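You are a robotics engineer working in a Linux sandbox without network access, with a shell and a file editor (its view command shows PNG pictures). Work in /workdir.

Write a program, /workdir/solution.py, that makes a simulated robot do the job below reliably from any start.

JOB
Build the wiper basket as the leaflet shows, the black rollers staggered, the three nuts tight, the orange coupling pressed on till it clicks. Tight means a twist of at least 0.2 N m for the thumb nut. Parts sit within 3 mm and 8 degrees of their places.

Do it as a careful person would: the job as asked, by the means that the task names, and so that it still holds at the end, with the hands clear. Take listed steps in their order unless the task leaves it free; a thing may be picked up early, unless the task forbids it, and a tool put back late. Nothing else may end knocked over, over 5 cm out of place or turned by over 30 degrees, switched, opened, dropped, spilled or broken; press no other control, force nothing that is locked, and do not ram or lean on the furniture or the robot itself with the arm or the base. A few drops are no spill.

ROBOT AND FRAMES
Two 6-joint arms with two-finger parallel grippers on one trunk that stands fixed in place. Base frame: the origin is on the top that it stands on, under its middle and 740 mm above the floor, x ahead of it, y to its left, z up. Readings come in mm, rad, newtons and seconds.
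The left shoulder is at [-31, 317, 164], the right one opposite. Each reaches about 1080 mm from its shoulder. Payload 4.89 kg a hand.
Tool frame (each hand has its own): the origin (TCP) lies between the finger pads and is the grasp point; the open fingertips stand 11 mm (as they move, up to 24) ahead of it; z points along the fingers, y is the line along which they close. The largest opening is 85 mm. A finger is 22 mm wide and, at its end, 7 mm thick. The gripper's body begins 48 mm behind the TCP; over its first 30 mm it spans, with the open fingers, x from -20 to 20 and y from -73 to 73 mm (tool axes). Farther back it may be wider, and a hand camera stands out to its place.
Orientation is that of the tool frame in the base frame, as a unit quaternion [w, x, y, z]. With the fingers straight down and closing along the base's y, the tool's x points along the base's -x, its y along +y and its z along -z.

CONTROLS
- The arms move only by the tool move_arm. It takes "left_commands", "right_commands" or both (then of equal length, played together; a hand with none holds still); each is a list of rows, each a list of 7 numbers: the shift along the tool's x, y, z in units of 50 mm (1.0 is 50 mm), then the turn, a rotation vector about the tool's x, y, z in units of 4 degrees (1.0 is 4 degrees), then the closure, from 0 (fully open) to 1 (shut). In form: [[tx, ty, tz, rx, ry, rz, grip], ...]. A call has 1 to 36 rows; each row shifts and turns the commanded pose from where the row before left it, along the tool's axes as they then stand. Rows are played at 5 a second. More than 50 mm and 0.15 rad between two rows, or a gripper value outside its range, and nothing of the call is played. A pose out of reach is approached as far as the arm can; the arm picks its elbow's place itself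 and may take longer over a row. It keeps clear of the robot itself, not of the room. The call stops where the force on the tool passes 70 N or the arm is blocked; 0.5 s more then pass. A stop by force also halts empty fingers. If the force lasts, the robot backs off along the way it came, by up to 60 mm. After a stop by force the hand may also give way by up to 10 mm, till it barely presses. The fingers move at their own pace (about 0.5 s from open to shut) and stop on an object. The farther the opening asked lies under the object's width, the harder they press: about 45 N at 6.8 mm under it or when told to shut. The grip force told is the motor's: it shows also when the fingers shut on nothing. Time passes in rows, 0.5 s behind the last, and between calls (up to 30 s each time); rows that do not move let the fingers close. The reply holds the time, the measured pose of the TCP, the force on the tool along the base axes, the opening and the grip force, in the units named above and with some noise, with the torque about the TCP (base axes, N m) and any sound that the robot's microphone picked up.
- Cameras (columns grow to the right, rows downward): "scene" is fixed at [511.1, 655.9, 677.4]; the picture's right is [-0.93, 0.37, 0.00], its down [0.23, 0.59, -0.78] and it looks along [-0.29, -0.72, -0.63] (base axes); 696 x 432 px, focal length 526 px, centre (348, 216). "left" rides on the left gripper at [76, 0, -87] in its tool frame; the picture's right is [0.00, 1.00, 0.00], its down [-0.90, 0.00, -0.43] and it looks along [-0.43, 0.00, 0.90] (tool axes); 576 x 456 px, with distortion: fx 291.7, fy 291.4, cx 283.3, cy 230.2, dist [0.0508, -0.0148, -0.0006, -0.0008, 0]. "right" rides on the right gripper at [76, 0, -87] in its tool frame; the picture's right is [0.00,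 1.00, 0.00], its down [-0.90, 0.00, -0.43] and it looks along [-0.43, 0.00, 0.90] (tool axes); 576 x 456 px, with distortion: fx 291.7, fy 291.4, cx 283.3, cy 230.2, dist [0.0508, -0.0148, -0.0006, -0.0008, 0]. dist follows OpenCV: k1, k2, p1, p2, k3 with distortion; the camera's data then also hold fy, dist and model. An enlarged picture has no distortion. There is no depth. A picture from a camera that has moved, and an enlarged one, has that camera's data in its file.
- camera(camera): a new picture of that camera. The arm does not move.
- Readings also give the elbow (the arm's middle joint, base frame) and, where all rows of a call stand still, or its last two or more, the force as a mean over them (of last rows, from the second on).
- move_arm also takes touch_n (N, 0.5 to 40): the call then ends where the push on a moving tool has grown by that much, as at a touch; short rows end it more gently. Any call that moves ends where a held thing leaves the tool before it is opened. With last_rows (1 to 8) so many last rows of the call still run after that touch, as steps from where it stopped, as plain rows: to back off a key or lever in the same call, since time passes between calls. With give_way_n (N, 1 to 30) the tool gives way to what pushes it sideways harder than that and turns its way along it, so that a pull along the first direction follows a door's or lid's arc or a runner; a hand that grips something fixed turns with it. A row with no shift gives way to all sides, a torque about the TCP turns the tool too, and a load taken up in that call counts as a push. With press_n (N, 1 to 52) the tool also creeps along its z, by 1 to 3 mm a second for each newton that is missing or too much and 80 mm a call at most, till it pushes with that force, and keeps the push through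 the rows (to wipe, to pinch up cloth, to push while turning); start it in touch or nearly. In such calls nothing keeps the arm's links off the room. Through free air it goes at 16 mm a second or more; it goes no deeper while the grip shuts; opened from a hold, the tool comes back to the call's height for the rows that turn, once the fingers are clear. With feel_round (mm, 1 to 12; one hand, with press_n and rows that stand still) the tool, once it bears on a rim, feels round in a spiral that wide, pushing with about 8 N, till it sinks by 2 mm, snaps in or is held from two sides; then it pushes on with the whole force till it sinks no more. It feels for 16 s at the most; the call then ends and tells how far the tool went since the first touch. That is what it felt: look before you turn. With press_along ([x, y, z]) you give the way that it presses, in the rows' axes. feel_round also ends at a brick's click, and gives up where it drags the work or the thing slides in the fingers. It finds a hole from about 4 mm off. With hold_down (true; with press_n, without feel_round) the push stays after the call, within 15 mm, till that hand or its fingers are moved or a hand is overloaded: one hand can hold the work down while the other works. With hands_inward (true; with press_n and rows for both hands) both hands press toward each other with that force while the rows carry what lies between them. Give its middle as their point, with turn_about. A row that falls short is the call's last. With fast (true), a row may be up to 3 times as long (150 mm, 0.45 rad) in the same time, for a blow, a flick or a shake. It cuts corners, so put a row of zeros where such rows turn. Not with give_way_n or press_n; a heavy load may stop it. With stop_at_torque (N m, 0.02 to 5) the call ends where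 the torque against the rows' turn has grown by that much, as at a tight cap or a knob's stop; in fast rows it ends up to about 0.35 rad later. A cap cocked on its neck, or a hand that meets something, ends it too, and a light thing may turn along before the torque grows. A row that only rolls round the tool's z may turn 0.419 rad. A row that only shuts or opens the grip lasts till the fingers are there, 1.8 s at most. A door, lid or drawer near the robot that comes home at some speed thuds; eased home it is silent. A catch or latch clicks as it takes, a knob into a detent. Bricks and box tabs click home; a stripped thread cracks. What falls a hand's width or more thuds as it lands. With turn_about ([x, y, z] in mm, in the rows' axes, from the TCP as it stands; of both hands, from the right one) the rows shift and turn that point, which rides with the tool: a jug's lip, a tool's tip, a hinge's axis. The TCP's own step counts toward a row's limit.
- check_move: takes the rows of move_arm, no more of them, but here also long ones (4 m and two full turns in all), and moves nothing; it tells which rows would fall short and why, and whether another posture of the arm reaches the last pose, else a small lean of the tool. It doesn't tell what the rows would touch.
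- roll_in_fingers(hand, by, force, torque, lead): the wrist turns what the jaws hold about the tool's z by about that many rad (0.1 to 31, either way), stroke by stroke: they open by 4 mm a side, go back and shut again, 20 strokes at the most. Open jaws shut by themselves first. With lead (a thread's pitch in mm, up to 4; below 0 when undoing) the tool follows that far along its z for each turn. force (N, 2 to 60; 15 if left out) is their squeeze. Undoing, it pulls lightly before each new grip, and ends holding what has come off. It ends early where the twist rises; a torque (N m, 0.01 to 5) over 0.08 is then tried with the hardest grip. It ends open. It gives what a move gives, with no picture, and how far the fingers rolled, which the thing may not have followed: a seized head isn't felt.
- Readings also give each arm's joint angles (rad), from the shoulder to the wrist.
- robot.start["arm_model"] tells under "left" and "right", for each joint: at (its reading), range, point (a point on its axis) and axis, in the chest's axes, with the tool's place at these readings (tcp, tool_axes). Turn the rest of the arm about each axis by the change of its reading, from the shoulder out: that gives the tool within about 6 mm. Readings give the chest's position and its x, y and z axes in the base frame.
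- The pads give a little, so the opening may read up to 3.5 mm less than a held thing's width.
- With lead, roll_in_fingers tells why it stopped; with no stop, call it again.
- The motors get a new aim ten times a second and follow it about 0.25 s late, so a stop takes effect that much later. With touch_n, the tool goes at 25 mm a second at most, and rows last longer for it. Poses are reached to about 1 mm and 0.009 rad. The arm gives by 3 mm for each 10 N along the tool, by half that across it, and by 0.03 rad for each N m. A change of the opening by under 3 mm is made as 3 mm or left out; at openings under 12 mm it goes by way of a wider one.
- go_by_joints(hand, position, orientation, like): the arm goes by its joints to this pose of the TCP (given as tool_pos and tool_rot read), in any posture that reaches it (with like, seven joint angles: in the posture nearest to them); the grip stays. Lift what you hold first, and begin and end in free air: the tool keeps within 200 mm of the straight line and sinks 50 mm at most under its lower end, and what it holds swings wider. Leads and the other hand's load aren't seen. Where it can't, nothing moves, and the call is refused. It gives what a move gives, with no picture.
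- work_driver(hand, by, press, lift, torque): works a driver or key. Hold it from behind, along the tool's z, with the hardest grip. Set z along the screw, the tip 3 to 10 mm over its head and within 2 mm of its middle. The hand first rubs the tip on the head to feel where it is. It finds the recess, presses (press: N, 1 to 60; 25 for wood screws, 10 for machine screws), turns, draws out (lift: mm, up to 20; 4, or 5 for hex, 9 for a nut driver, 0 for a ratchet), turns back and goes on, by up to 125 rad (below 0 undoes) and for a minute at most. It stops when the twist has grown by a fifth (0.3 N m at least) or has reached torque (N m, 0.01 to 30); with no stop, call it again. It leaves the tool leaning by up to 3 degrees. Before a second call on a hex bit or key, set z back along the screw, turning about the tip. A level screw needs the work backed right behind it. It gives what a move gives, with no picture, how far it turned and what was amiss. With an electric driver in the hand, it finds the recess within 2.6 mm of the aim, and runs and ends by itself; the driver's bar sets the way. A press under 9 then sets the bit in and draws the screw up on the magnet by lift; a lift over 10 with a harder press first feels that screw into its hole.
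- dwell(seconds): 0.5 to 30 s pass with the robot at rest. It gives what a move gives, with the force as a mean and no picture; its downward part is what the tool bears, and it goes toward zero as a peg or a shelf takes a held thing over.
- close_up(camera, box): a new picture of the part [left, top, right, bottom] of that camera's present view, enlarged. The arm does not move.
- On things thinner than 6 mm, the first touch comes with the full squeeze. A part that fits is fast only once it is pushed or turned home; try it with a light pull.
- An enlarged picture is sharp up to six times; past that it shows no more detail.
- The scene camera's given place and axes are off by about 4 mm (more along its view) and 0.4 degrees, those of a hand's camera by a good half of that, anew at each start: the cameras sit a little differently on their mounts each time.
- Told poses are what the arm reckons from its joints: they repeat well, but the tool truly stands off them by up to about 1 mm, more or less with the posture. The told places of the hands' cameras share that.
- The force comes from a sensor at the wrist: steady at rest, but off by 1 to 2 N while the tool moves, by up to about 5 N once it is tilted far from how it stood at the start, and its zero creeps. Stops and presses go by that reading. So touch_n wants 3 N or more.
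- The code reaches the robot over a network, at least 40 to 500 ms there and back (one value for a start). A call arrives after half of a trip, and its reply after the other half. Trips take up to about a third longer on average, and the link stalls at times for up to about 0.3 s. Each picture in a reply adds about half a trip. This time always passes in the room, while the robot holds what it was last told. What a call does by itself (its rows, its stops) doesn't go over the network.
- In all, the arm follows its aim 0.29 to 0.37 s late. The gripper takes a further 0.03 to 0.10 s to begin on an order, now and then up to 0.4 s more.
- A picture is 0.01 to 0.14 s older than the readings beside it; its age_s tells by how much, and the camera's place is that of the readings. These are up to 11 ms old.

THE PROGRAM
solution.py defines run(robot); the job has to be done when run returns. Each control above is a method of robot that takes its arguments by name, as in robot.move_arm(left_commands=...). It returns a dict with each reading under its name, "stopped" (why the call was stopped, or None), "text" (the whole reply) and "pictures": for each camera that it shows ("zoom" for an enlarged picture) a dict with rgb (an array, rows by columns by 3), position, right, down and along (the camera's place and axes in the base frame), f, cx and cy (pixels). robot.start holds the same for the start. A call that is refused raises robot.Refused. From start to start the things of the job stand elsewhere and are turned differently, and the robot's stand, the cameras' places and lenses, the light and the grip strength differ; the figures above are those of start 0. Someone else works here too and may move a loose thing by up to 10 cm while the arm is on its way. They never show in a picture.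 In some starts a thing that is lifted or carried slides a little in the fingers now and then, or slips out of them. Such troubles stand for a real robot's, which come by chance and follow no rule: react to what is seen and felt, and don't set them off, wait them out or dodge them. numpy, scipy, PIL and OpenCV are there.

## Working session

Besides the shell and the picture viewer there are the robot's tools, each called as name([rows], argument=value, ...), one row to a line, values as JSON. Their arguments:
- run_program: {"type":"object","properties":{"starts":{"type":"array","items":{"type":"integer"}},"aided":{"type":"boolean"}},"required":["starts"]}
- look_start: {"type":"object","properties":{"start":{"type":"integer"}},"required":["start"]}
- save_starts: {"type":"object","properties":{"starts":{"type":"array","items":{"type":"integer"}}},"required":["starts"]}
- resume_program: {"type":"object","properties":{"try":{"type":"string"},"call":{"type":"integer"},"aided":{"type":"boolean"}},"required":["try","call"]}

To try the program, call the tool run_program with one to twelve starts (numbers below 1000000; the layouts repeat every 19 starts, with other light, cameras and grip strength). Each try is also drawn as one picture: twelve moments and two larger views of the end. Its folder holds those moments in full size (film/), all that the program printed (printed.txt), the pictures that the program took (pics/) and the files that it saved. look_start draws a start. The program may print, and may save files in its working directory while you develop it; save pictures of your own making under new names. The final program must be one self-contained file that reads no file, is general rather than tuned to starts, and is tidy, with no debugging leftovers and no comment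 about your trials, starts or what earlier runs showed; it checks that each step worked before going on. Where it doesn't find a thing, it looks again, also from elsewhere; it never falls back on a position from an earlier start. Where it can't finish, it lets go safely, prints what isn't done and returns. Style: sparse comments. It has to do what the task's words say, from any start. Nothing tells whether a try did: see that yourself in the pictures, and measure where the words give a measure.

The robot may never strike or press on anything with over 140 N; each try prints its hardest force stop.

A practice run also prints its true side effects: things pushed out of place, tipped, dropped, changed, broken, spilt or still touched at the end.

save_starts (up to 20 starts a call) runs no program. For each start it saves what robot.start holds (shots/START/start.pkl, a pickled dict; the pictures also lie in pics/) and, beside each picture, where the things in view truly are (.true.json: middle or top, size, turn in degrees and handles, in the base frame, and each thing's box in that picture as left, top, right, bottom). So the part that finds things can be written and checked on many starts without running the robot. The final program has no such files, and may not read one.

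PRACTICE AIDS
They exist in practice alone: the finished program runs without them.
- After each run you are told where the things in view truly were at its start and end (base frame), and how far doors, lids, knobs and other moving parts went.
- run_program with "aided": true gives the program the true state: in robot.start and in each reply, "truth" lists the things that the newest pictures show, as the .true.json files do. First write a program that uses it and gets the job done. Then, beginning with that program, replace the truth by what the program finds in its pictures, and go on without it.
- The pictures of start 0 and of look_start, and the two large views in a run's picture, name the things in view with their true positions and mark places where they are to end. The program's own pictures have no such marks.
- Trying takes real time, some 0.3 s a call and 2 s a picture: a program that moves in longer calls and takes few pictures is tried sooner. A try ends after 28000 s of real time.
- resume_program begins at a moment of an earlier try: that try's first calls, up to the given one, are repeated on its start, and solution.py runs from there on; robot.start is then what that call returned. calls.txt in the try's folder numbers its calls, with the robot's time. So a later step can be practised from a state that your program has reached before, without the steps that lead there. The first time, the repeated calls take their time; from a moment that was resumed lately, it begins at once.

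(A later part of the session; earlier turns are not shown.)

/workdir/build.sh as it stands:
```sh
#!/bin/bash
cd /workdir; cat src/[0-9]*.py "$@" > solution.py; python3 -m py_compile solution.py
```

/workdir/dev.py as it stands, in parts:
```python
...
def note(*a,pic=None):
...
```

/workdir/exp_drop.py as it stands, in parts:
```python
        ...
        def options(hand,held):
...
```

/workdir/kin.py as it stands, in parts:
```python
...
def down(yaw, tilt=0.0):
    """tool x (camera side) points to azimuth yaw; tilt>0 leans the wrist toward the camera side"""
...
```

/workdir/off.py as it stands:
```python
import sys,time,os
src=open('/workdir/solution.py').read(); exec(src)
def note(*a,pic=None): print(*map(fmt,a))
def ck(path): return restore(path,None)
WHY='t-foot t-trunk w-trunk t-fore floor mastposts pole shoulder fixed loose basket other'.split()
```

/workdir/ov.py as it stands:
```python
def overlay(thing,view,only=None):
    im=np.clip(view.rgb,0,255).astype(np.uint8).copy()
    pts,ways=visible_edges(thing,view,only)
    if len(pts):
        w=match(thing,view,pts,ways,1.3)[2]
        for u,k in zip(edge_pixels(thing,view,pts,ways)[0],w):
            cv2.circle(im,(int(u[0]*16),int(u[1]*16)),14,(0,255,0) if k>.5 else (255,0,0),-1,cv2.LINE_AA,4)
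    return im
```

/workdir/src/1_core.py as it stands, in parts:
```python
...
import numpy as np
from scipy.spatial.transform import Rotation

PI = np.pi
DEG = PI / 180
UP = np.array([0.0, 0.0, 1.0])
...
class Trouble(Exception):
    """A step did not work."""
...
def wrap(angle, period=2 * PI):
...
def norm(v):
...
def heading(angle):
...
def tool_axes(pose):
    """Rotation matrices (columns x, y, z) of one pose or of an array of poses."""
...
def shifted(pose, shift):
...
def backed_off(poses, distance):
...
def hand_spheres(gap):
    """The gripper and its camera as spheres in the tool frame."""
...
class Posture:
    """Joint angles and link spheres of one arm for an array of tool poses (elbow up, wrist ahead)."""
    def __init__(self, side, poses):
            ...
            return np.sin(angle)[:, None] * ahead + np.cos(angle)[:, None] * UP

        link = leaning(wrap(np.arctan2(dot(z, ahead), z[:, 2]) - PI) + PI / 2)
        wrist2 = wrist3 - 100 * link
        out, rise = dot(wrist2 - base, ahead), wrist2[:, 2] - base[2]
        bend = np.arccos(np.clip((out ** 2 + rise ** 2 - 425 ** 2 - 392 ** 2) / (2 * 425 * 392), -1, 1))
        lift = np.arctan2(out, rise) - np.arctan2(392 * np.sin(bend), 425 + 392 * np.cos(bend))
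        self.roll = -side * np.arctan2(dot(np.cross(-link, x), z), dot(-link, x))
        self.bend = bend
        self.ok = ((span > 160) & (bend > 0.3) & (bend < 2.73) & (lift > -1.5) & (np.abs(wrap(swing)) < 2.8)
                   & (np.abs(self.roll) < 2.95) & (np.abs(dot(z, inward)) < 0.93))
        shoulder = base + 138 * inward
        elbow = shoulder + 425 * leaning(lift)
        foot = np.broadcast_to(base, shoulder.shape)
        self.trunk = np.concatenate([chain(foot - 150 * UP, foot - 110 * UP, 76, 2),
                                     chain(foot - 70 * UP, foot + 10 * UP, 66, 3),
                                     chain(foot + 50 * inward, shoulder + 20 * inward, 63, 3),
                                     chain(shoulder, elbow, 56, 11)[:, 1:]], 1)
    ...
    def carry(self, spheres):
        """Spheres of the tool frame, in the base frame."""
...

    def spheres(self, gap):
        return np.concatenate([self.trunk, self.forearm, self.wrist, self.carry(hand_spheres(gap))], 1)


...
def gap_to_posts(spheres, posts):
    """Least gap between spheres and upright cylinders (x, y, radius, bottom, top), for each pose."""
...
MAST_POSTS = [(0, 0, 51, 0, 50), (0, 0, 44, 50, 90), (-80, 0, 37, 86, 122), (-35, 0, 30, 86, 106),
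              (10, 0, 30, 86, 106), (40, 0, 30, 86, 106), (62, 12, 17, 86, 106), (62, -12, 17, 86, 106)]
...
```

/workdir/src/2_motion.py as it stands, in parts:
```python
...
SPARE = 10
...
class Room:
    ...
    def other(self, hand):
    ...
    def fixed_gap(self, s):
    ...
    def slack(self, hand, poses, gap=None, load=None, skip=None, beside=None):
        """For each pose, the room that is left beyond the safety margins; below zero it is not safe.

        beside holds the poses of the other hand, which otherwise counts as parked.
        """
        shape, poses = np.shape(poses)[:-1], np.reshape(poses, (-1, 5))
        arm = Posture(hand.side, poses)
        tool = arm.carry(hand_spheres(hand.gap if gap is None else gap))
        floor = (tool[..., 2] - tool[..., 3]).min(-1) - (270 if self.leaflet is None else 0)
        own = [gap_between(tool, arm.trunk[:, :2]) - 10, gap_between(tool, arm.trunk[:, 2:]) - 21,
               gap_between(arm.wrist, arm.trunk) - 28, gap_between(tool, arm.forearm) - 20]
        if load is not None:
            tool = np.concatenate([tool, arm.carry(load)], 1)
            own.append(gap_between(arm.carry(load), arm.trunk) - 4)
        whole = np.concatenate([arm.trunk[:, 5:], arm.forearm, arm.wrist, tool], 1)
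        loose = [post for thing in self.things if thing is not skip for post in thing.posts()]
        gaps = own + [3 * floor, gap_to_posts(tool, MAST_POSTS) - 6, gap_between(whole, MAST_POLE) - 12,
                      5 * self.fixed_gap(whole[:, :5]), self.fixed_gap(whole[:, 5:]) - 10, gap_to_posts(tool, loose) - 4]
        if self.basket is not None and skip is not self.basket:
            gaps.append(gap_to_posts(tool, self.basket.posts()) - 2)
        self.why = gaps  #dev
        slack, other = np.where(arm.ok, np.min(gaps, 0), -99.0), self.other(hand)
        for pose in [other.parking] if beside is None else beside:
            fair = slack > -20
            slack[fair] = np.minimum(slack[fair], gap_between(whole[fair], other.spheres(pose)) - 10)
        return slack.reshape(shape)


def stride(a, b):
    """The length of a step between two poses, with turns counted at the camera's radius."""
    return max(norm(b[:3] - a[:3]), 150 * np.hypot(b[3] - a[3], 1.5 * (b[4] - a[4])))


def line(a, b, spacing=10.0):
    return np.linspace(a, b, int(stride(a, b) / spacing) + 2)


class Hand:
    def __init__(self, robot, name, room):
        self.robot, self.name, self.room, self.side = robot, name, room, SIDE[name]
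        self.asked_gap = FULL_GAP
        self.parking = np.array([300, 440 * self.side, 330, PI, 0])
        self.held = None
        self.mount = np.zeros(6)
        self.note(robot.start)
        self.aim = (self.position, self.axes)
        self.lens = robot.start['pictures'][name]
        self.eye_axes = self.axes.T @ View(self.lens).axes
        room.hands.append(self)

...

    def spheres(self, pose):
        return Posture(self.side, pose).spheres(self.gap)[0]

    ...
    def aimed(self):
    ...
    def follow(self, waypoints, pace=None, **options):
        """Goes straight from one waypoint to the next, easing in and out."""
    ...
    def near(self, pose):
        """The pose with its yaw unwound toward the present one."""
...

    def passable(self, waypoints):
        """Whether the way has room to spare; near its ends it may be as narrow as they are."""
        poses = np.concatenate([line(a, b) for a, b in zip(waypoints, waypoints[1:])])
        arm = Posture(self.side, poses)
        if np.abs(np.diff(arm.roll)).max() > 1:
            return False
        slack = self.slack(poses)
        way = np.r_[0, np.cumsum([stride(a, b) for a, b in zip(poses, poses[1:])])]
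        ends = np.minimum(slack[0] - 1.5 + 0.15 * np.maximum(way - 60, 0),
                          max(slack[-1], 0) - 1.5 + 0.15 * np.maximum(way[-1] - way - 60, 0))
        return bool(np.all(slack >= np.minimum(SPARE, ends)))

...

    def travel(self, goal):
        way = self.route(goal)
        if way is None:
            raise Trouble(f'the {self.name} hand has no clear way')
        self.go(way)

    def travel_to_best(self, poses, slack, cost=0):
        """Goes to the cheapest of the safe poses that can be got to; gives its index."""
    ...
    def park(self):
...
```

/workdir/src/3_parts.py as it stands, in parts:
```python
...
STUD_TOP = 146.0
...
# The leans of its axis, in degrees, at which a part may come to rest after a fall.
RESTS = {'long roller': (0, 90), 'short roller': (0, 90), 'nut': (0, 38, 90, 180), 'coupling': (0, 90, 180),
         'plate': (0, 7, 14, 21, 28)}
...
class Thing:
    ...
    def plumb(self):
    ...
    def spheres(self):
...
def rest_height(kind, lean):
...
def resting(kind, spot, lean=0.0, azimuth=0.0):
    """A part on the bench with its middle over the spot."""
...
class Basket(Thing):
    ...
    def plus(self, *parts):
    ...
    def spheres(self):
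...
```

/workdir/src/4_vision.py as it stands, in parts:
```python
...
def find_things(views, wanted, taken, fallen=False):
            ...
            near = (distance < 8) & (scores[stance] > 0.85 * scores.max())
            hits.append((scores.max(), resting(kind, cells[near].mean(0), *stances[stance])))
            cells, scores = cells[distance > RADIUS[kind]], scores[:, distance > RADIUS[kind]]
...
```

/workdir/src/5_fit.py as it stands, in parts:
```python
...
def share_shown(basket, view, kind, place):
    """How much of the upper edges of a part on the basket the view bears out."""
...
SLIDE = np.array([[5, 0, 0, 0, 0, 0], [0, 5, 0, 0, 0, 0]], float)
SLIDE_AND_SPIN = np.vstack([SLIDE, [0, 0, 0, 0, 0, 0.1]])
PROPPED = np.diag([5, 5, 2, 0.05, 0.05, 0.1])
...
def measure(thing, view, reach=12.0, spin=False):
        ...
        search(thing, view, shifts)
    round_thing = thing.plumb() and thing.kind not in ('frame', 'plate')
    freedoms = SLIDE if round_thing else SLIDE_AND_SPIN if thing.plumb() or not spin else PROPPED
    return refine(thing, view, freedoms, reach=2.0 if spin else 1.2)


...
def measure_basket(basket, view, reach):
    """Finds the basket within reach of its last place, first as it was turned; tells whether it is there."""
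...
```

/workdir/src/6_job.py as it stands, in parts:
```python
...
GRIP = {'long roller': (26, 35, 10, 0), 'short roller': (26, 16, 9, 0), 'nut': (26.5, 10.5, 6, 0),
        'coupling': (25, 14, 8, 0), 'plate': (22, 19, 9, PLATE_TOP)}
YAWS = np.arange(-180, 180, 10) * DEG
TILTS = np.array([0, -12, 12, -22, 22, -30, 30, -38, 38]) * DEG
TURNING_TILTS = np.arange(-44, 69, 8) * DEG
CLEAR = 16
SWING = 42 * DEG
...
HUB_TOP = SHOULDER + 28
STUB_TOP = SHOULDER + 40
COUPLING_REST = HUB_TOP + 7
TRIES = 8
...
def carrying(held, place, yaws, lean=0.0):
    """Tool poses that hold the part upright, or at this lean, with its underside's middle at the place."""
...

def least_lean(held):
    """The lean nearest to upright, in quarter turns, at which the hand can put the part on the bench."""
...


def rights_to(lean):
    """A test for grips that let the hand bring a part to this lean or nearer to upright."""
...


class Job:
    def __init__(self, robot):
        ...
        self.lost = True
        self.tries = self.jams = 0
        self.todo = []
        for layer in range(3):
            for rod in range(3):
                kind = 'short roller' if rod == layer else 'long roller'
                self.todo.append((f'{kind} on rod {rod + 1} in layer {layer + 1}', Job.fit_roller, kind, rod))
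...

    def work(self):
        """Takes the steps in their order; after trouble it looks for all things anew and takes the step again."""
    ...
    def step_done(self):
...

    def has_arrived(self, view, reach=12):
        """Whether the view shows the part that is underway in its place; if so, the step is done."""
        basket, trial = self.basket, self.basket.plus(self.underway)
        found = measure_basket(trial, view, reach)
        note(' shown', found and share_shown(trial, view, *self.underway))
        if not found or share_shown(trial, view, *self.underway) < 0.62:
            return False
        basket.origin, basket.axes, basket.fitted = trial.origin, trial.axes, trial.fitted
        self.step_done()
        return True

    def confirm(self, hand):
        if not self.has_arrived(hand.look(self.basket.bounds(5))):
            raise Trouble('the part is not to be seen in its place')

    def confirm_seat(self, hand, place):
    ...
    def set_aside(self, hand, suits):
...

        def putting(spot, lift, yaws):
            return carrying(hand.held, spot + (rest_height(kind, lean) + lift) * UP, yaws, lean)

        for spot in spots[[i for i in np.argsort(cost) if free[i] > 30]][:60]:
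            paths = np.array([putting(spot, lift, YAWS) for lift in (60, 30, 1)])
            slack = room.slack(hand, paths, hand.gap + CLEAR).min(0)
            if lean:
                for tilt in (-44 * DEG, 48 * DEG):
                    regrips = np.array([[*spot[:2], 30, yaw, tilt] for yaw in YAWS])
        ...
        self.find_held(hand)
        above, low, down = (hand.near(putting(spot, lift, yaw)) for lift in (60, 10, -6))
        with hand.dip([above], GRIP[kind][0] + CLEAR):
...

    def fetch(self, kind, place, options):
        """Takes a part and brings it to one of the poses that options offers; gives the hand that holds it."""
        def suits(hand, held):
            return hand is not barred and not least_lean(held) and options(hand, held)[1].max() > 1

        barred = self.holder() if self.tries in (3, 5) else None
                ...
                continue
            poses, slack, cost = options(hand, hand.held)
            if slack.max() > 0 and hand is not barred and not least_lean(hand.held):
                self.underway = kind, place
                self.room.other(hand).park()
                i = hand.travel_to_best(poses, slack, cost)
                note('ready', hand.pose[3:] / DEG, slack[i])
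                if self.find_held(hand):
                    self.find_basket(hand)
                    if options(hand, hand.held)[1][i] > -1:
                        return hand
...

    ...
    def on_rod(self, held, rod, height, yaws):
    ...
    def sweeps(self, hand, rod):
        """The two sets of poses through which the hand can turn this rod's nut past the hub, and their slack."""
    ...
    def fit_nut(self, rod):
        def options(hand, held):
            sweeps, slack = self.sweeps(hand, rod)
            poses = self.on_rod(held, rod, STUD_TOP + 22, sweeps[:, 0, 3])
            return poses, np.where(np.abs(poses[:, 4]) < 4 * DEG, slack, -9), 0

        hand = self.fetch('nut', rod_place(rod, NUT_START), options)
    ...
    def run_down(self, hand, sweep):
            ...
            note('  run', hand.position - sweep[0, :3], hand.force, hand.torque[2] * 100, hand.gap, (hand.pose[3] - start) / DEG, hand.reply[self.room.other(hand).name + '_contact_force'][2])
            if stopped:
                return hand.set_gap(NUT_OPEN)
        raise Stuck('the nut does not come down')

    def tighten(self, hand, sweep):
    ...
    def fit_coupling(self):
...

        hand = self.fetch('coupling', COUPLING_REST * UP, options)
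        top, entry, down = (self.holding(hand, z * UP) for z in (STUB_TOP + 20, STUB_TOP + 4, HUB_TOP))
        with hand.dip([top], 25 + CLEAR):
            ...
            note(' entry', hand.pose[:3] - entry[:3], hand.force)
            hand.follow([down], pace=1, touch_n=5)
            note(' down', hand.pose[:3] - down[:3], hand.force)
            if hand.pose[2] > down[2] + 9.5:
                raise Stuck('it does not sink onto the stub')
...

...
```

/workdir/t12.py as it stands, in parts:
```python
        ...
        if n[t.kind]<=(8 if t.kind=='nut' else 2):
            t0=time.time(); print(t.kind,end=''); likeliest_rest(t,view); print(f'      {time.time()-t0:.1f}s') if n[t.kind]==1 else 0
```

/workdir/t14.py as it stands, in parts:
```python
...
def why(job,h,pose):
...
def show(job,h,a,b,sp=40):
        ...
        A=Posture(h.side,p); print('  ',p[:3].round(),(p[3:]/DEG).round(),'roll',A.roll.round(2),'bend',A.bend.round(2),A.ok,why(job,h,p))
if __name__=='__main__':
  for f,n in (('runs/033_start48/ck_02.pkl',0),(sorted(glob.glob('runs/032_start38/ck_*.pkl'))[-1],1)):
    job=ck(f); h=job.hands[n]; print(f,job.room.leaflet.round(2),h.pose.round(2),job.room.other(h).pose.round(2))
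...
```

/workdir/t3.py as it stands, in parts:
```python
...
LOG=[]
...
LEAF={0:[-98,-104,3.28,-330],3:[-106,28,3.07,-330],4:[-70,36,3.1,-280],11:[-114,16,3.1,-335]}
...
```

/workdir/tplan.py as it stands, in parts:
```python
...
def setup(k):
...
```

```bash
cd /workdir; cp -r src src_032; python3 - <<'EOF'
def sub(f,a,b,n=1):
    s=open(f).read(); assert s.count(a)>=1,(f,a); assert n!=1 or s.count(a)==1,(f,a,s.count(a)); open(f,'w').write(s.replace(a,b))
def between(f,a,b,new):
    s=open(f).read(); i=s.index(a); j=s.index(b,i); open(f,'w').write(s[:i]+new+s[j:])
C,M,P,V,F,J=[f'src/{n}.py' for n in '1_core 2_motion 3_parts 4_vision 5_fit 6_job'.split()]
sub(C,"from scipy.spatial.transform import Rotation\n","from scipy.sparse.csgraph import dijkstra\nfrom scipy.spatial.distance import cdist\nfrom scipy.spatial.transform import Rotation\n")
sub(C,"        self.bend = bend\n","        self.bend = bend  #dev\n        rough = swing + PI + side * self.roll\n        self.unwound_yaw = rough + wrap(poses[:, 3] - rough)\n")
sub(C,"""    def spheres(self, gap):
        return np.concatenate([self.trunk, self.forearm, self.wrist, self.carry(hand_spheres(gap))], 1)""",
"""    def spheres(self, gap, trunk_margin=0):
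        trunk = self.trunk + [0, 0, 0, trunk_margin]
        return np.concatenate([trunk, self.forearm, self.wrist, self.carry(hand_spheres(gap))], 1)""")
sub(M,"""    def spheres(self, pose):
        return Posture(self.side, pose).spheres(self.gap)[0]""","""    def spheres(self, pose, trunk_margin=0):
        return Posture(self.side, pose).spheres(self.gap, trunk_margin)[0]""")
sub(M,"other.spheres(pose)) - 10)","other.spheres(pose, 20)) - 10)")
sub(M,"""        self.why = gaps  #dev
""","""        gaps += [np.maximum(stride(poses, spot, wrap) - 30, -3) for spot in hand.dead_ends]
        self.why = gaps  #dev
""")
between(M,"def stride(a, b):","def line(",'''def stride(a, b, unwind=np.positive):
    """The length of a step between poses, with turns counted at the camera's radius."""
    step = np.subtract(b, a)
    return np.maximum(norm(step[..., :3]), 150 * np.hypot(unwind(step[..., 3]), 1.5 * step[..., 4]))


''')
sub(M,"        self.held = None\n        self.mount","        self.held = None\n        self.dead_ends = []\n        self.chance = np.random.default_rng(0)\n        self.mount")
between(M,"    def passable(self, waypoints):","    def travel(self, goal):",'''    def slack_along(self, waypoints):
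        """Close poses along the way and the slack at each."""
        poses = np.concatenate([line(a, b) for a, b in zip(waypoints, waypoints[1:])])
        jumps = np.abs(np.diff(Posture(self.side, poses).roll)).max() > 1
        return poses, self.slack(poses) - 99 * jumps

    def passable(self, waypoints):
        """Whether the way has room to spare; near its ends it may be as narrow as they are."""
        poses, slack = self.slack_along(waypoints)
        way = np.r_[0, np.cumsum(stride(poses[:-1], poses[1:]))]
        ends = np.minimum(max(slack[0], -30) - 1.5 + 0.15 * np.maximum(way - 60, 0),
                          max(slack[-1], 0) - 1.5 + 0.15 * np.maximum(way[-1] - way - 60, 0))
        return bool(np.all(slack >= np.minimum(SPARE, ends)))

    def route(self, goal):
        """Waypoints of a clear way to the goal, or None."""
        start, goal = self.aimed(), np.array(goal, float)
        goal[3] = start[3] + np.diff(Posture(self.side, [start, goal]).unwound_yaw)[0]
        low = max(start[2], goal[2])
        for z in [low] + [z for z in (110, 160, 215, 270, 330) if z > low + 15]:
            way = [start] + [shifted(pose, (z - pose[2]) * UP) for pose in (start, goal)] + [goal]
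            if self.passable(way):
                return self.shortened(way)
        return self.detour(np.array([start, goal])) if self.slack(goal) > -1.5 else None

    def shortened(self, way):
        """The waypoints after the first that cannot be skipped."""
        if len(way) == 1:
            return []
        i = next((i for i in range(len(way) - 1, 1, -1) if self.passable([way[0], way[i]])), 1)
        return [way[i]] + self.shortened(way[i:])

    def detour(self, ends):
        """The cheapest way through a net of random poses, in which narrow places cost dearly."""
        def toll(slack):
            return 1 + np.maximum(SPARE + 3 - slack, 0)

        count, chance = 1500, self.chance
        poses = ends[0] + np.clip(chance.uniform(-0.3, 1.3, (count, 1)), 0, 1) * (ends[1] - ends[0])
        poses += chance.uniform(0.1, 1, (count, 1)) * chance.normal([50, 0, 50, 0, 0], [150, 150, 80, 0.7, 0.3], (count, 5))
        poses = np.concatenate([backed_off(ends, way) for way in (0, 30, 60, 100)] + [poses[self.slack(poses) > 0]])
        slack = self.slack(poses)
        lengths = cdist(*[poses * [1, 1, 1, 150, 225]] * 2)
        linked = lengths <= np.sort(lengths)[:, :20].max(1)
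        costs = 1.5 * lengths * (toll(slack) + toll(slack)[:, None]) / 2 * (linked | linked.T)
        checked = np.zeros_like(linked)
        for _ in range(150):
            onward = dijkstra(costs, indices=1, return_predecessors=True)[1]
            if onward[0] < 0:
                break
            way = [0]
            while way[-1] != 1:
                way.append(onward[way[-1]])
            fresh = [(a, b) for a, b in zip(way, way[1:]) if not checked[a, b]]
            if not fresh:
                return self.shortened(list(poses[way]))
            for a, b in fresh:
                along = self.slack_along(poses[[a, b]])[1]
                clear = along.min() > (max(min(slack[0], 0), -30) if a == 0 else 0) - 1.5
                costs[[a, b], [b, a]], checked[[a, b], [b, a]] = clear * lengths[a, b] * toll(along).mean(), True
        return None

''')
sub(M,"""        if stopped:
            raise Trouble(f'the {self.name} hand was stopped: {stopped}')""","""        if stopped:
            ahead = self.near(way[-1]) - self.pose
            self.dead_ends.append(self.pose + 30 * ahead / max(stride(0, ahead), 1))
            raise Trouble(f'the {self.name} hand was stopped: {stopped}')""")
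sub(M,"[:30]:\n            way = self.route","[:16]:\n            way = self.route")
# parts / vision
sub(P,"'coupling': (0, 90, 180)","'coupling': (0, 95, 122, 180)")
sub(V,"hits.append((scores.max(), resting(kind, cells[near].mean(0), *stances[stance])))","hits.append((scores.max(), resting(kind, cells[near].mean(0), *stances[stance * (kind == 'long roller')])))")
sub(F,"""    round_thing = thing.plumb() and thing.kind not in ('frame', 'plate')
    freedoms = SLIDE if round_thing else SLIDE_AND_SPIN if thing.plumb() or not spin else PROPPED
""","""    freedoms = SLIDE_AND_SPIN if thing.kind in ('frame', 'plate') else SLIDE
    if not thing.plumb():
        freedoms = SLIDE_AND_SPIN if 'roller' in thing.kind else PROPPED
""")
# job
sub(J,"TURNING_TILTS = np.arange(-44, 69, 8) * DEG\n","""TURNING_TILTS = np.arange(-60, 69, 8) * DEG
# The tool's tilts, in degrees, at which the camera guides a part well enough to its place.
FITTING_TILTS = {'long roller': (-62, 56), 'short roller': (-62, 56), 'nut': (-4, 4), 'coupling': (-42, 16),
                 'plate': (-42, 16)}
""")
sub(J,"COUPLING_REST = HUB_TOP + 7","COUPLING_REST = HUB_TOP + 4.5")
between(J,"def least_lean(held):","def rights_to",'''def putting(held, spot, lift, yaws, lean):
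    return carrying(held, spot + (rest_height(held.kind, lean) + lift) * UP, yaws, lean)


def least_lean(held):
    """The lean nearest to upright, in quarter turns, at which the hand can put the part on the bench."""
    for lean in (0, PI / 2, -PI / 2):
        pose = putting(held, np.zeros(3), 3, 0, lean)
        tool = hand_spheres(GRIP[held.kind][0] + CLEAR)
        if abs(pose[4]) < 70 * DEG and (pose[2] + tool[:, :3] @ tool_axes(pose)[2] - tool[:, 3]).min() > 1.5:
            return lean
    return PI


''')
sub(J,"""        def putting(spot, lift, yaws):
            return carrying(hand.held, spot + (rest_height(kind, lean) + lift) * UP, yaws, lean)

""","")
sub(J,"[putting(spot, lift, YAWS) for lift in (60, 30, 1)]","[putting(hand.held, spot, lift, YAWS, lean) for lift in (60, 30, 3)]")
sub(J,"hand.near(putting(spot, lift, yaw))","hand.near(putting(hand.held, spot, lift, yaw, lean))")
sub(J,"for tilt in (-44 * DEG, 48 * DEG):","for tilt in (-52 * DEG, 36 * DEG):")
sub(J,"""        def suits(hand, held):
            return hand is not barred and not least_lean(held) and options(hand, held)[1].max() > 1
""","""        def suits(hand, held, spare=1):
            least, most = FITTING_TILTS[kind]
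            return (hand is not barred and least < carrying(held, UP, 0)[4] / DEG < most
                    and options(hand, held)[1].max() > spare)
""")
sub(J,"""            poses, slack, cost = options(hand, hand.held)
            if slack.max() > 0 and hand is not barred and not least_lean(hand.held):
                self.underway = kind, place
                self.room.other(hand).park()
                i = hand.travel_to_best(poses, slack, cost)
                note('ready', hand.pose[3:] / DEG, slack[i])
""","""            if suits(hand, hand.held, 0):
                self.underway = kind, place
                self.room.other(hand).park()
                i = hand.travel_to_best(*options(hand, hand.held))
                note('ready', hand.pose[3:] / DEG)
""")
sub(J,"if options(hand, hand.held)[1][i] > -1:","if options(hand, hand.held)[1][i] > -1 and suits(hand, hand.held, -1):")
sub(J,"""            poses = self.on_rod(held, rod, STUD_TOP + 22, sweeps[:, 0, 3])
            return poses, np.where(np.abs(poses[:, 4]) < 4 * DEG, slack, -9), 0
""","""            return self.on_rod(held, rod, STUD_TOP + 22, sweeps[:, 0, 3]), slack, 0
""")
sub(J,"""        self.tries = self.jams = 0

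    def finish""","""        self.tries = self.jams = 0
        for hand in self.hands:
            hand.dead_ends.clear()

    def finish""")
sub(J,"""(STUB_TOP + 20, STUB_TOP + 4, HUB_TOP))""","""(STUB_TOP + 20, STUB_TOP + 4, HUB_TOP - 2))""")
sub(J,"""            hand.follow([down], pace=1, touch_n=5)
            note(' down', hand.pose[:3] - down[:3], hand.force)
            if hand.pose[2] > down[2] + 9.5:""","""            hand.follow([down], pace=0.7, touch_n=10)
            note(' down', hand.pose[:3] - down[:3], hand.force)
            if hand.pose[2] > down[2] + 9.6:""")
between(J,"    def has_arrived(self","    def confirm(self",'''    def has_arrived(self, view, reach=12):
        """Whether the view shows the part that is underway in its place; if so, the step is done."""
        basket, (kind, place) = self.basket, self.underway
        for lift in (0, -4.5, 3, 6) if kind == 'coupling' else (0,):
            part = kind, place + lift * UP
            trial = basket.plus(part)
            found = measure_basket(trial, view, reach)
            note(' shown', found and share_shown(trial, view, *part))
            if found and share_shown(trial, view, *part) > 0.62:
                basket.origin, basket.axes, basket.fitted = trial.origin, trial.axes, trial.fitted
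                self.step_done()
                return True
        return False

''')
EOF
./build.sh dev.py; cat > t15.py <<'EOF'
exec(open('t14.py').read().split("if __name__")[0])
def fix(job):
    for h in job.hands: h.dead_ends=[]; h.chance=np.random.default_rng(0)
    return job
def rep(h,goal):
    t0=time.time(); w=h.route(goal)
    if w is None: print('NONE',f'{time.time()-t0:.1f}s'); return
    P,s=h.slack_along([h.aimed()]+w); print(len(w),'pts len',stride(P[:-1],P[1:]).sum().round(),'min',s.min().round(1),'share<10',(s<10).mean().round(2),f'{time.time()-t0:.1f}s')
if __name__=='__main__':
  job=fix(ck('runs/033_start48/ck_02.pkl')); h=job.hands[0]
  for _ in range(4): rep(h,h.parking)
  job=fix(ck('runs/032_start38/ck_05.pkl')); h=job.hands[1]
  for _ in range(4): rep(h,h.parking)
  for _ in range(4): rep(h,np.r_[160,-42,230,-2.5,0])
EOF
OMP_NUM_THREADS=1 python3 t15.py; nproc
```

```text
2 pts len 479.0 min 15.9 share<10 0.0 0.6s
2 pts len 493.0 min 15.1 share<10 0.0 0.5s
2 pts len 483.0 min 11.7 share<10 0.0 0.5s
3 pts len 484.0 min 15.9 share<10 0.0 0.4s
5 pts len 517.0 min 8.4 share<10 0.02 0.6s
5 pts len 596.0 min 9.4 share<10 0.03 0.8s
6 pts len 547.0 min 8.4 share<10 0.02 0.6s
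5 pts len 579.0 min 8.4 share<10 0.01 0.6s
3 pts len 257.0 min 8.4 share<10 0.1 0.6s
3 pts len 267.0 min 8.9 share<10 0.07 0.4s
3 pts len 253.0 min 8.4 share<10 0.1 0.5s
3 pts len 253.0 min 8.4 share<10 0.03 0.7s
2
```

```bash
cd /workdir; cat > ed.py <<'EOF'
def sub(f,a,b,n=1):
    s=open(f).read(); assert s.count(a)>=1,(f,a); assert n!=1 or s.count(a)==1,(f,a,s.count(a)); open(f,'w').write(s.replace(a,b))
def between(f,a,b,new):
    s=open(f).read(); i=s.index(a); j=s.index(b,i); open(f,'w').write(s[:i]+new+s[j:])
C,M,P,V,F,J=[f'/workdir/src/{n}.py' for n in '1_core 2_motion 3_parts 4_vision 5_fit 6_job'.split()]
EOF
python3 - <<'EOF'
from ed import *
sub(M,"max(slack[0], -30) - 1.5","slack[0] - 1.5")
sub(M,"(max(min(slack[0], 0), -30) if a == 0 else 0) - 1.5","min(slack[0] * (a == 0), 0) - 1.5")
sub(M,"slack, other = np.where(arm.ok, np.min(gaps, 0), -99.0), self.other(hand)","slack, other = np.min(gaps + [np.where(arm.ok, 99, -12)], 0), self.other(hand)")
EOF
./build.sh dev.py; sed -i 's/^LEAF={0:.*/LEAF={0:[-94,-104,3.28,-330],3:[-106,28,3.07,-330],4:[-70,36,3.1,-280],10:[-66,16,3.11,-285],11:[-114,16,3.1,-335]}/' t3.py; time OMP_NUM_THREADS=1 python3 t3.py
```

```text
 0 left 0 asides 1 r55/8p r55/8p r55/8p sim 618 cpu 22 34@185 33@185 
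 1 left 0 asides 2 l45/9p l45/9p l55/10p sim 600 cpu 20 34@185 34@185 
 2 left 0 asides 3 l42/5g l42/5g l66/5g sim 637 cpu 17 34@185 34@185 
 3 left 0 asides 1 r55/11p r55/11p r55/11p sim 615 cpu 20 34@185 25@185 
 4 left 0 asides 1 r55/10p r55/10p r55/10p sim 585 cpu 27 33@185 34@185 
 5 left 0 asides 2 l42/5g l42/5g r45/7p sim 603 cpu 17 33@185 34@185 
 6 left 0 asides 3 l42/5g l42/5g r54/5g sim 659 cpu 17 34@185 34@185 
 7 left 0 asides 3 l55/11p l55/11p l55/11p sim 640 cpu 21 34@185 33@185 
 8 left 0 asides 2 l42/5g l42/5g r54/5g sim 619 cpu 17 34@185 34@185 
 9 left 0 asides 1 l45/9p l45/9p l45/9p sim 570 cpu 20 33@185 33@185 
10 left 0 asides 1 r55/10p r45/9p r45/9p sim 579 cpu 24 34@185 34@185 
11 left 0 asides 1 r45/10p r45/10p r45/10p sim 590 cpu 20 34@185 34@185 
12 left 0 asides 1 l55/10p r45/10p r45/10p sim 588 cpu 20 34@185 34@185 
13 left 0 asides 1 r55/10p r55/10p r55/10p sim 573 cpu 29 34@185 33@185 
14 left 0 asides 1 l55/10p l55/10p l55/10p sim 567 cpu 20 34@185 34@185 
15 left 0 asides 1 l42/5g l42/5g r54/5g sim 604 cpu 22 34@185 34@185 
16 left 0 asides 2 l55/10p l55/10p l55/10p sim 589 cpu 20 34@185 33@185 
17 left 0 asides 1 l45/10p l45/10p r55/8p sim 590 cpu 20 34@185 34@185 
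18 left 0 asides 0 l45/9p r55/8p r45/9p sim 557 cpu 19 33@185 33@185 
real	3m18.845s
user	5m42.017s
sys	0m45.549s
```

```bash
cd /workdir; cat > t16.py <<'EOF'
exec(open('t3.py').read().split('def one(k)')[0])
TRIES=2
def one(n):
    k=n%19; rng=np.random.default_rng(n); LOG.clear(); job=setup(k); t=time.time(); err=''; job.lost=False; room=job.room
    if k in LEAF: room.leaflet=np.array(LEAF[k],float)
    room.leaflet[:3]+=rng.normal(0,[2,3,.015]); desc=[]
    for j,i in enumerate(rng.permutation(len(room.things))[:4]):
        th=room.things[i]; lean=0 if j<2 else rng.choice(RESTS[th.kind][1:])*(th.kind!='plate')
        for _ in range(200):
            spot=(th.origin if j<2 else th.origin+rng.random()*(job.basket.origin-th.origin))+rng.uniform(50,100)*heading(rng.uniform(0,7))*(1 if j<2 else .5); spot[2]=0
            new=resting(th.kind,spot,lean*DEG,rng.uniform(0,7))
            posts=MAST_POSTS[:2]+[(60,420,80,0,99),(60,-420,80,0,99)]+[p for o in room.things+[job.basket] if o is not th for p in o.posts()]
            if gap_to_posts(new.spheres()[None],posts)[0]>18 and room.fixed_gap(new.spheres()[None])[0]>25 and spot[0]>-30: room.things[i]=new; desc.append(f'{th.kind[:4]}{lean}@{spot[0]:.0f},{spot[1]:.0f}'); break
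    job.locate=lambda:setattr(job,'lost',False)
    try:
        for h in sorted(job.hands,key=lambda h:-abs(h.pose[1])): h.park()
        job.work()
    except Exception as e: err+=traceback.format_exc()[-400:]
    err+=str([tuple(map(str,a[1:])) for a in LOG if a[0]=='TROUBLE'][:1] or '')
    if job.todo: pickle.dump([(x.kind,x.origin,x.axes) for x in room.things],open(f'/tmp/left{n}.pkl','wb'))
    return f"{n} L{k} left {len(job.todo)} asides {sum(a[0]=='aside' for a in LOG)} cpu {time.time()-t:.0f} {err} "+(' '.join(desc) if err else '')
import pickle
print0=print; print=lambda *a,**k:None
if __name__=='__main__':
  for o in Pool(2).imap(one,[int(a) for a in sys.argv[1:]] or range(38)): print0(o,flush=True)
EOF
time OMP_NUM_THREADS=1 timeout 570 python3 t16.py
```

```text
0 L0 left 0 asides 2 cpu 36  
1 L1 left 0 asides 3 cpu 21  
2 L2 left 14 asides 0 cpu 6 [('short roller on rod 2 in layer 2', 'no short roller is in reach')] nut0@9,-282 plat0@221,-121 shor90@112,24 nut90@105,-59
3 L3 left 4 asides 3 cpu 20 [('nut on rod 3', 'no nut is in reach')] nut0@252,308 coup0@-16,257 nut90@198,148 long90@147,-99
4 L4 left 0 asides 2 cpu 27  
5 L5 left 0 asides 3 cpu 23  
6 L6 left 4 asides 3 cpu 26 [('nut on rod 3', 'no nut is in reach')] long0@155,53 long0@269,70 nut180@136,-11 long90@299,158
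7 L7 left 10 asides 0 cpu 12 [('short roller on rod 3 in layer 3', 'no short roller is in reach')] long0@168,62 coup0@290,-257 shor90@109,68 nut90@192,-194
8 L8 left 0 asides 3 cpu 23  
9 L9 left 0 asides 3 cpu 22  
10 L10 left 0 asides 4 cpu 25  
11 L11 left 0 asides 1 cpu 19  
12 L12 left 0 asides 2 cpu 22  
13 L13 left 0 asides 1 cpu 25  
14 L14 left 0 asides 4 cpu 21  
15 L15 left 0 asides 4 cpu 25  
16 L16 left 0 asides 3 cpu 21  
17 L17 left 0 asides 3 cpu 19  
18 L18 left 0 asides 3 cpu 20  
19 L0 left 0 asides 1 cpu 24  
20 L1 left 0 asides 2 cpu 23  
21 L2 left 0 asides 4 cpu 24  
22 L3 left 0 asides 1 cpu 26  
23 L4 left 0 asides 5 cpu 35  
24 L5 left 0 asides 3 cpu 23  
25 L6 left 0 asides 4 cpu 27  
26 L7 left 0 asides 3 cpu 26  
27 L8 left 11 asides 1 cpu 12 [('long roller on rod 2 in layer 3', 'no long roller is in reach')] shor0@135,237 long0@43,134 long90@120,17 shor90@183,147
28 L9 left 0 asides 2 cpu 22  
29 L10 left 0 asides 1 cpu 24  
30 L11 left 0 asides 3 cpu 23  
31 L12 left 0 asides 2 cpu 22  
32 L13 left 0 asides 1 cpu 26  
33 L14 left 0 asides 3 cpu 20  
34 L15 left 0 asides 1 cpu 16  
35 L16 left 0 asides 2 cpu 18  
36 L17 left 0 asides 0 cpu 17  
37 L18 left 0 asides 2 cpu 17  
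real	7m3.909s
user	12m17.222s
sys	1m24.170s
```

```bash
cd /workdir; ls; wc -l src/*.py; cat build.sh; cat dev.py
```

```text
__pycache__
build.sh
dev.py
dv.py
ed.py
exp.py
exp_drop.py
fake.py
kin.py
m1.py
m2.py
mast.py
mast2.py
mont.py
off.py
ortho.py
ov.py
pics
resume.txt
runs
sheet.py
shots
solution.py
src
src_032
src_old
st.py
start0
t.py
t1.py
t10.py
t11.py
t12.py
t13.py
t14.py
t15.py
t16.py
t2.py
t3.py
t4.py
t5.py
t6.py
t7.py
t8.py
t9.py
tcal.py
tdim.py
tmp.png
tparts.py
tplan.py
tring.py
tsurvey.py
view
  181 src/1_core.py
  377 src/2_motion.py
  150 src/3_parts.py
  217 src/4_vision.py
  216 src/5_fit.py
  716 src/6_job.py
 1857 total
#!/bin/bash
cd /workdir; cat src/[0-9]*.py "$@" > solution.py; python3 -m py_compile solution.py


import pickle, os, glob, traceback
from PIL import Image
exec(open('/workdir/ov.py').read())
CLOCK=[0.0]; COUNT=[0]; CALLS=[0]; MOVES=[0]
def fmt(a):
    if isinstance(a,np.ndarray): return '['+' '.join(f'{x:.1f}' for x in a.ravel())+']'
    if isinstance(a,(float,np.floating)): return f'{a:.2f}'
    return str(a)
def note(*a,pic=None):
    tag=''
    if pic:
        COUNT[0]+=1; tag=f' #{COUNT[0]}'
        Image.fromarray(overlay(pic[1],pic[0])).save(f'ov_{COUNT[0]:03d}.jpg',quality=90)
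        v=dict(pic[0].__dict__); v['cache']={}; v['rgb']=np.uint8(v['rgb']); v['load']=v['load'] and (v['load'].kind,v['load'].origin,v['load'].axes)
        pickle.dump((v,pic[1].kind,pic[1].origin,pic[1].axes,getattr(pic[1],'fitted',None)),open(f'ov_{COUNT[0]:03d}.pkl','wb'))
    open('log.txt','a').write(f'{CLOCK[0]:.0f} '+' '.join(map(fmt,a))+tag+'\n')
class Proxy:
    def __init__(s,r): s.r=r; s.start=r.start; s.Refused=r.Refused
    def __getattr__(s,n):
        def f(**k):
            x=getattr(s.r,n)(**k); CLOCK[0]=x.get('clock',CLOCK[0]); CALLS[0]+=1
            if 'clock' in x: MOVES[0]=CALLS[0]
            new={k:v for k,v in x.items() if k not in s.start and k not in('stopped','text','pictures','truth') and 'mean force' not in k and 'joints allow' not in k}
            odd=[l for l in x['text'].split('\n') if not l.startswith(('left','right','clock','chest','stopped in','head pan'))] if n=='move_arm' else []
            st=str(x.get('stopped')); known='changed by as much' in st or 'torque' in st
            if known: note('   ! touch' if 'changed by as much' in st else '   ! torque')
            elif x.get('stopped'): note('   !',n,st[:250])
            if odd: note('   !',odd)
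            return x
        return f
CK=[0]
def checkpoint(job):
    class P(pickle.Pickler):
        def persistent_id(s,o):
            if isinstance(o,Proxy): return 'robot'
            if isinstance(o,type) and globals().get(o.__name__) is o and o.__name__ in('Job','Hand','Room','Thing','Basket','View'): return o.__name__
            if callable(o) and getattr(o,'__qualname__','').startswith('Job.'): return o.__qualname__
    P(open(f'ck_{CK[0]:02d}.pkl','wb')).dump(job); note(f'=== ck {CK[0]} call {CALLS[0]}/{MOVES[0]}', 'LOCATE' if job.lost else job.todo[0][0]); CK[0]+=1
def restore(path,robot):
    class U(pickle.Unpickler):
        def persistent_load(s,p): return robot if p=='robot' else eval(p)
    return U(open(path,'rb')).load()
_run,_Job=run,Job
def patch(job): pass
def run(robot):
    robot=Proxy(robot)
    try:
        if robot.start.get('clock',1)>0:
            job=restore('/workdir/'+open('/workdir/resume.txt').read().strip(),robot); patch(job)
            job.work(); job.finish(); print('left',len(job.todo))
        else: _run(robot)
    except Exception:
        note('FAILED',traceback.format_exc()[-900:]); print(traceback.format_exc()[-200:])
    note('END')
```

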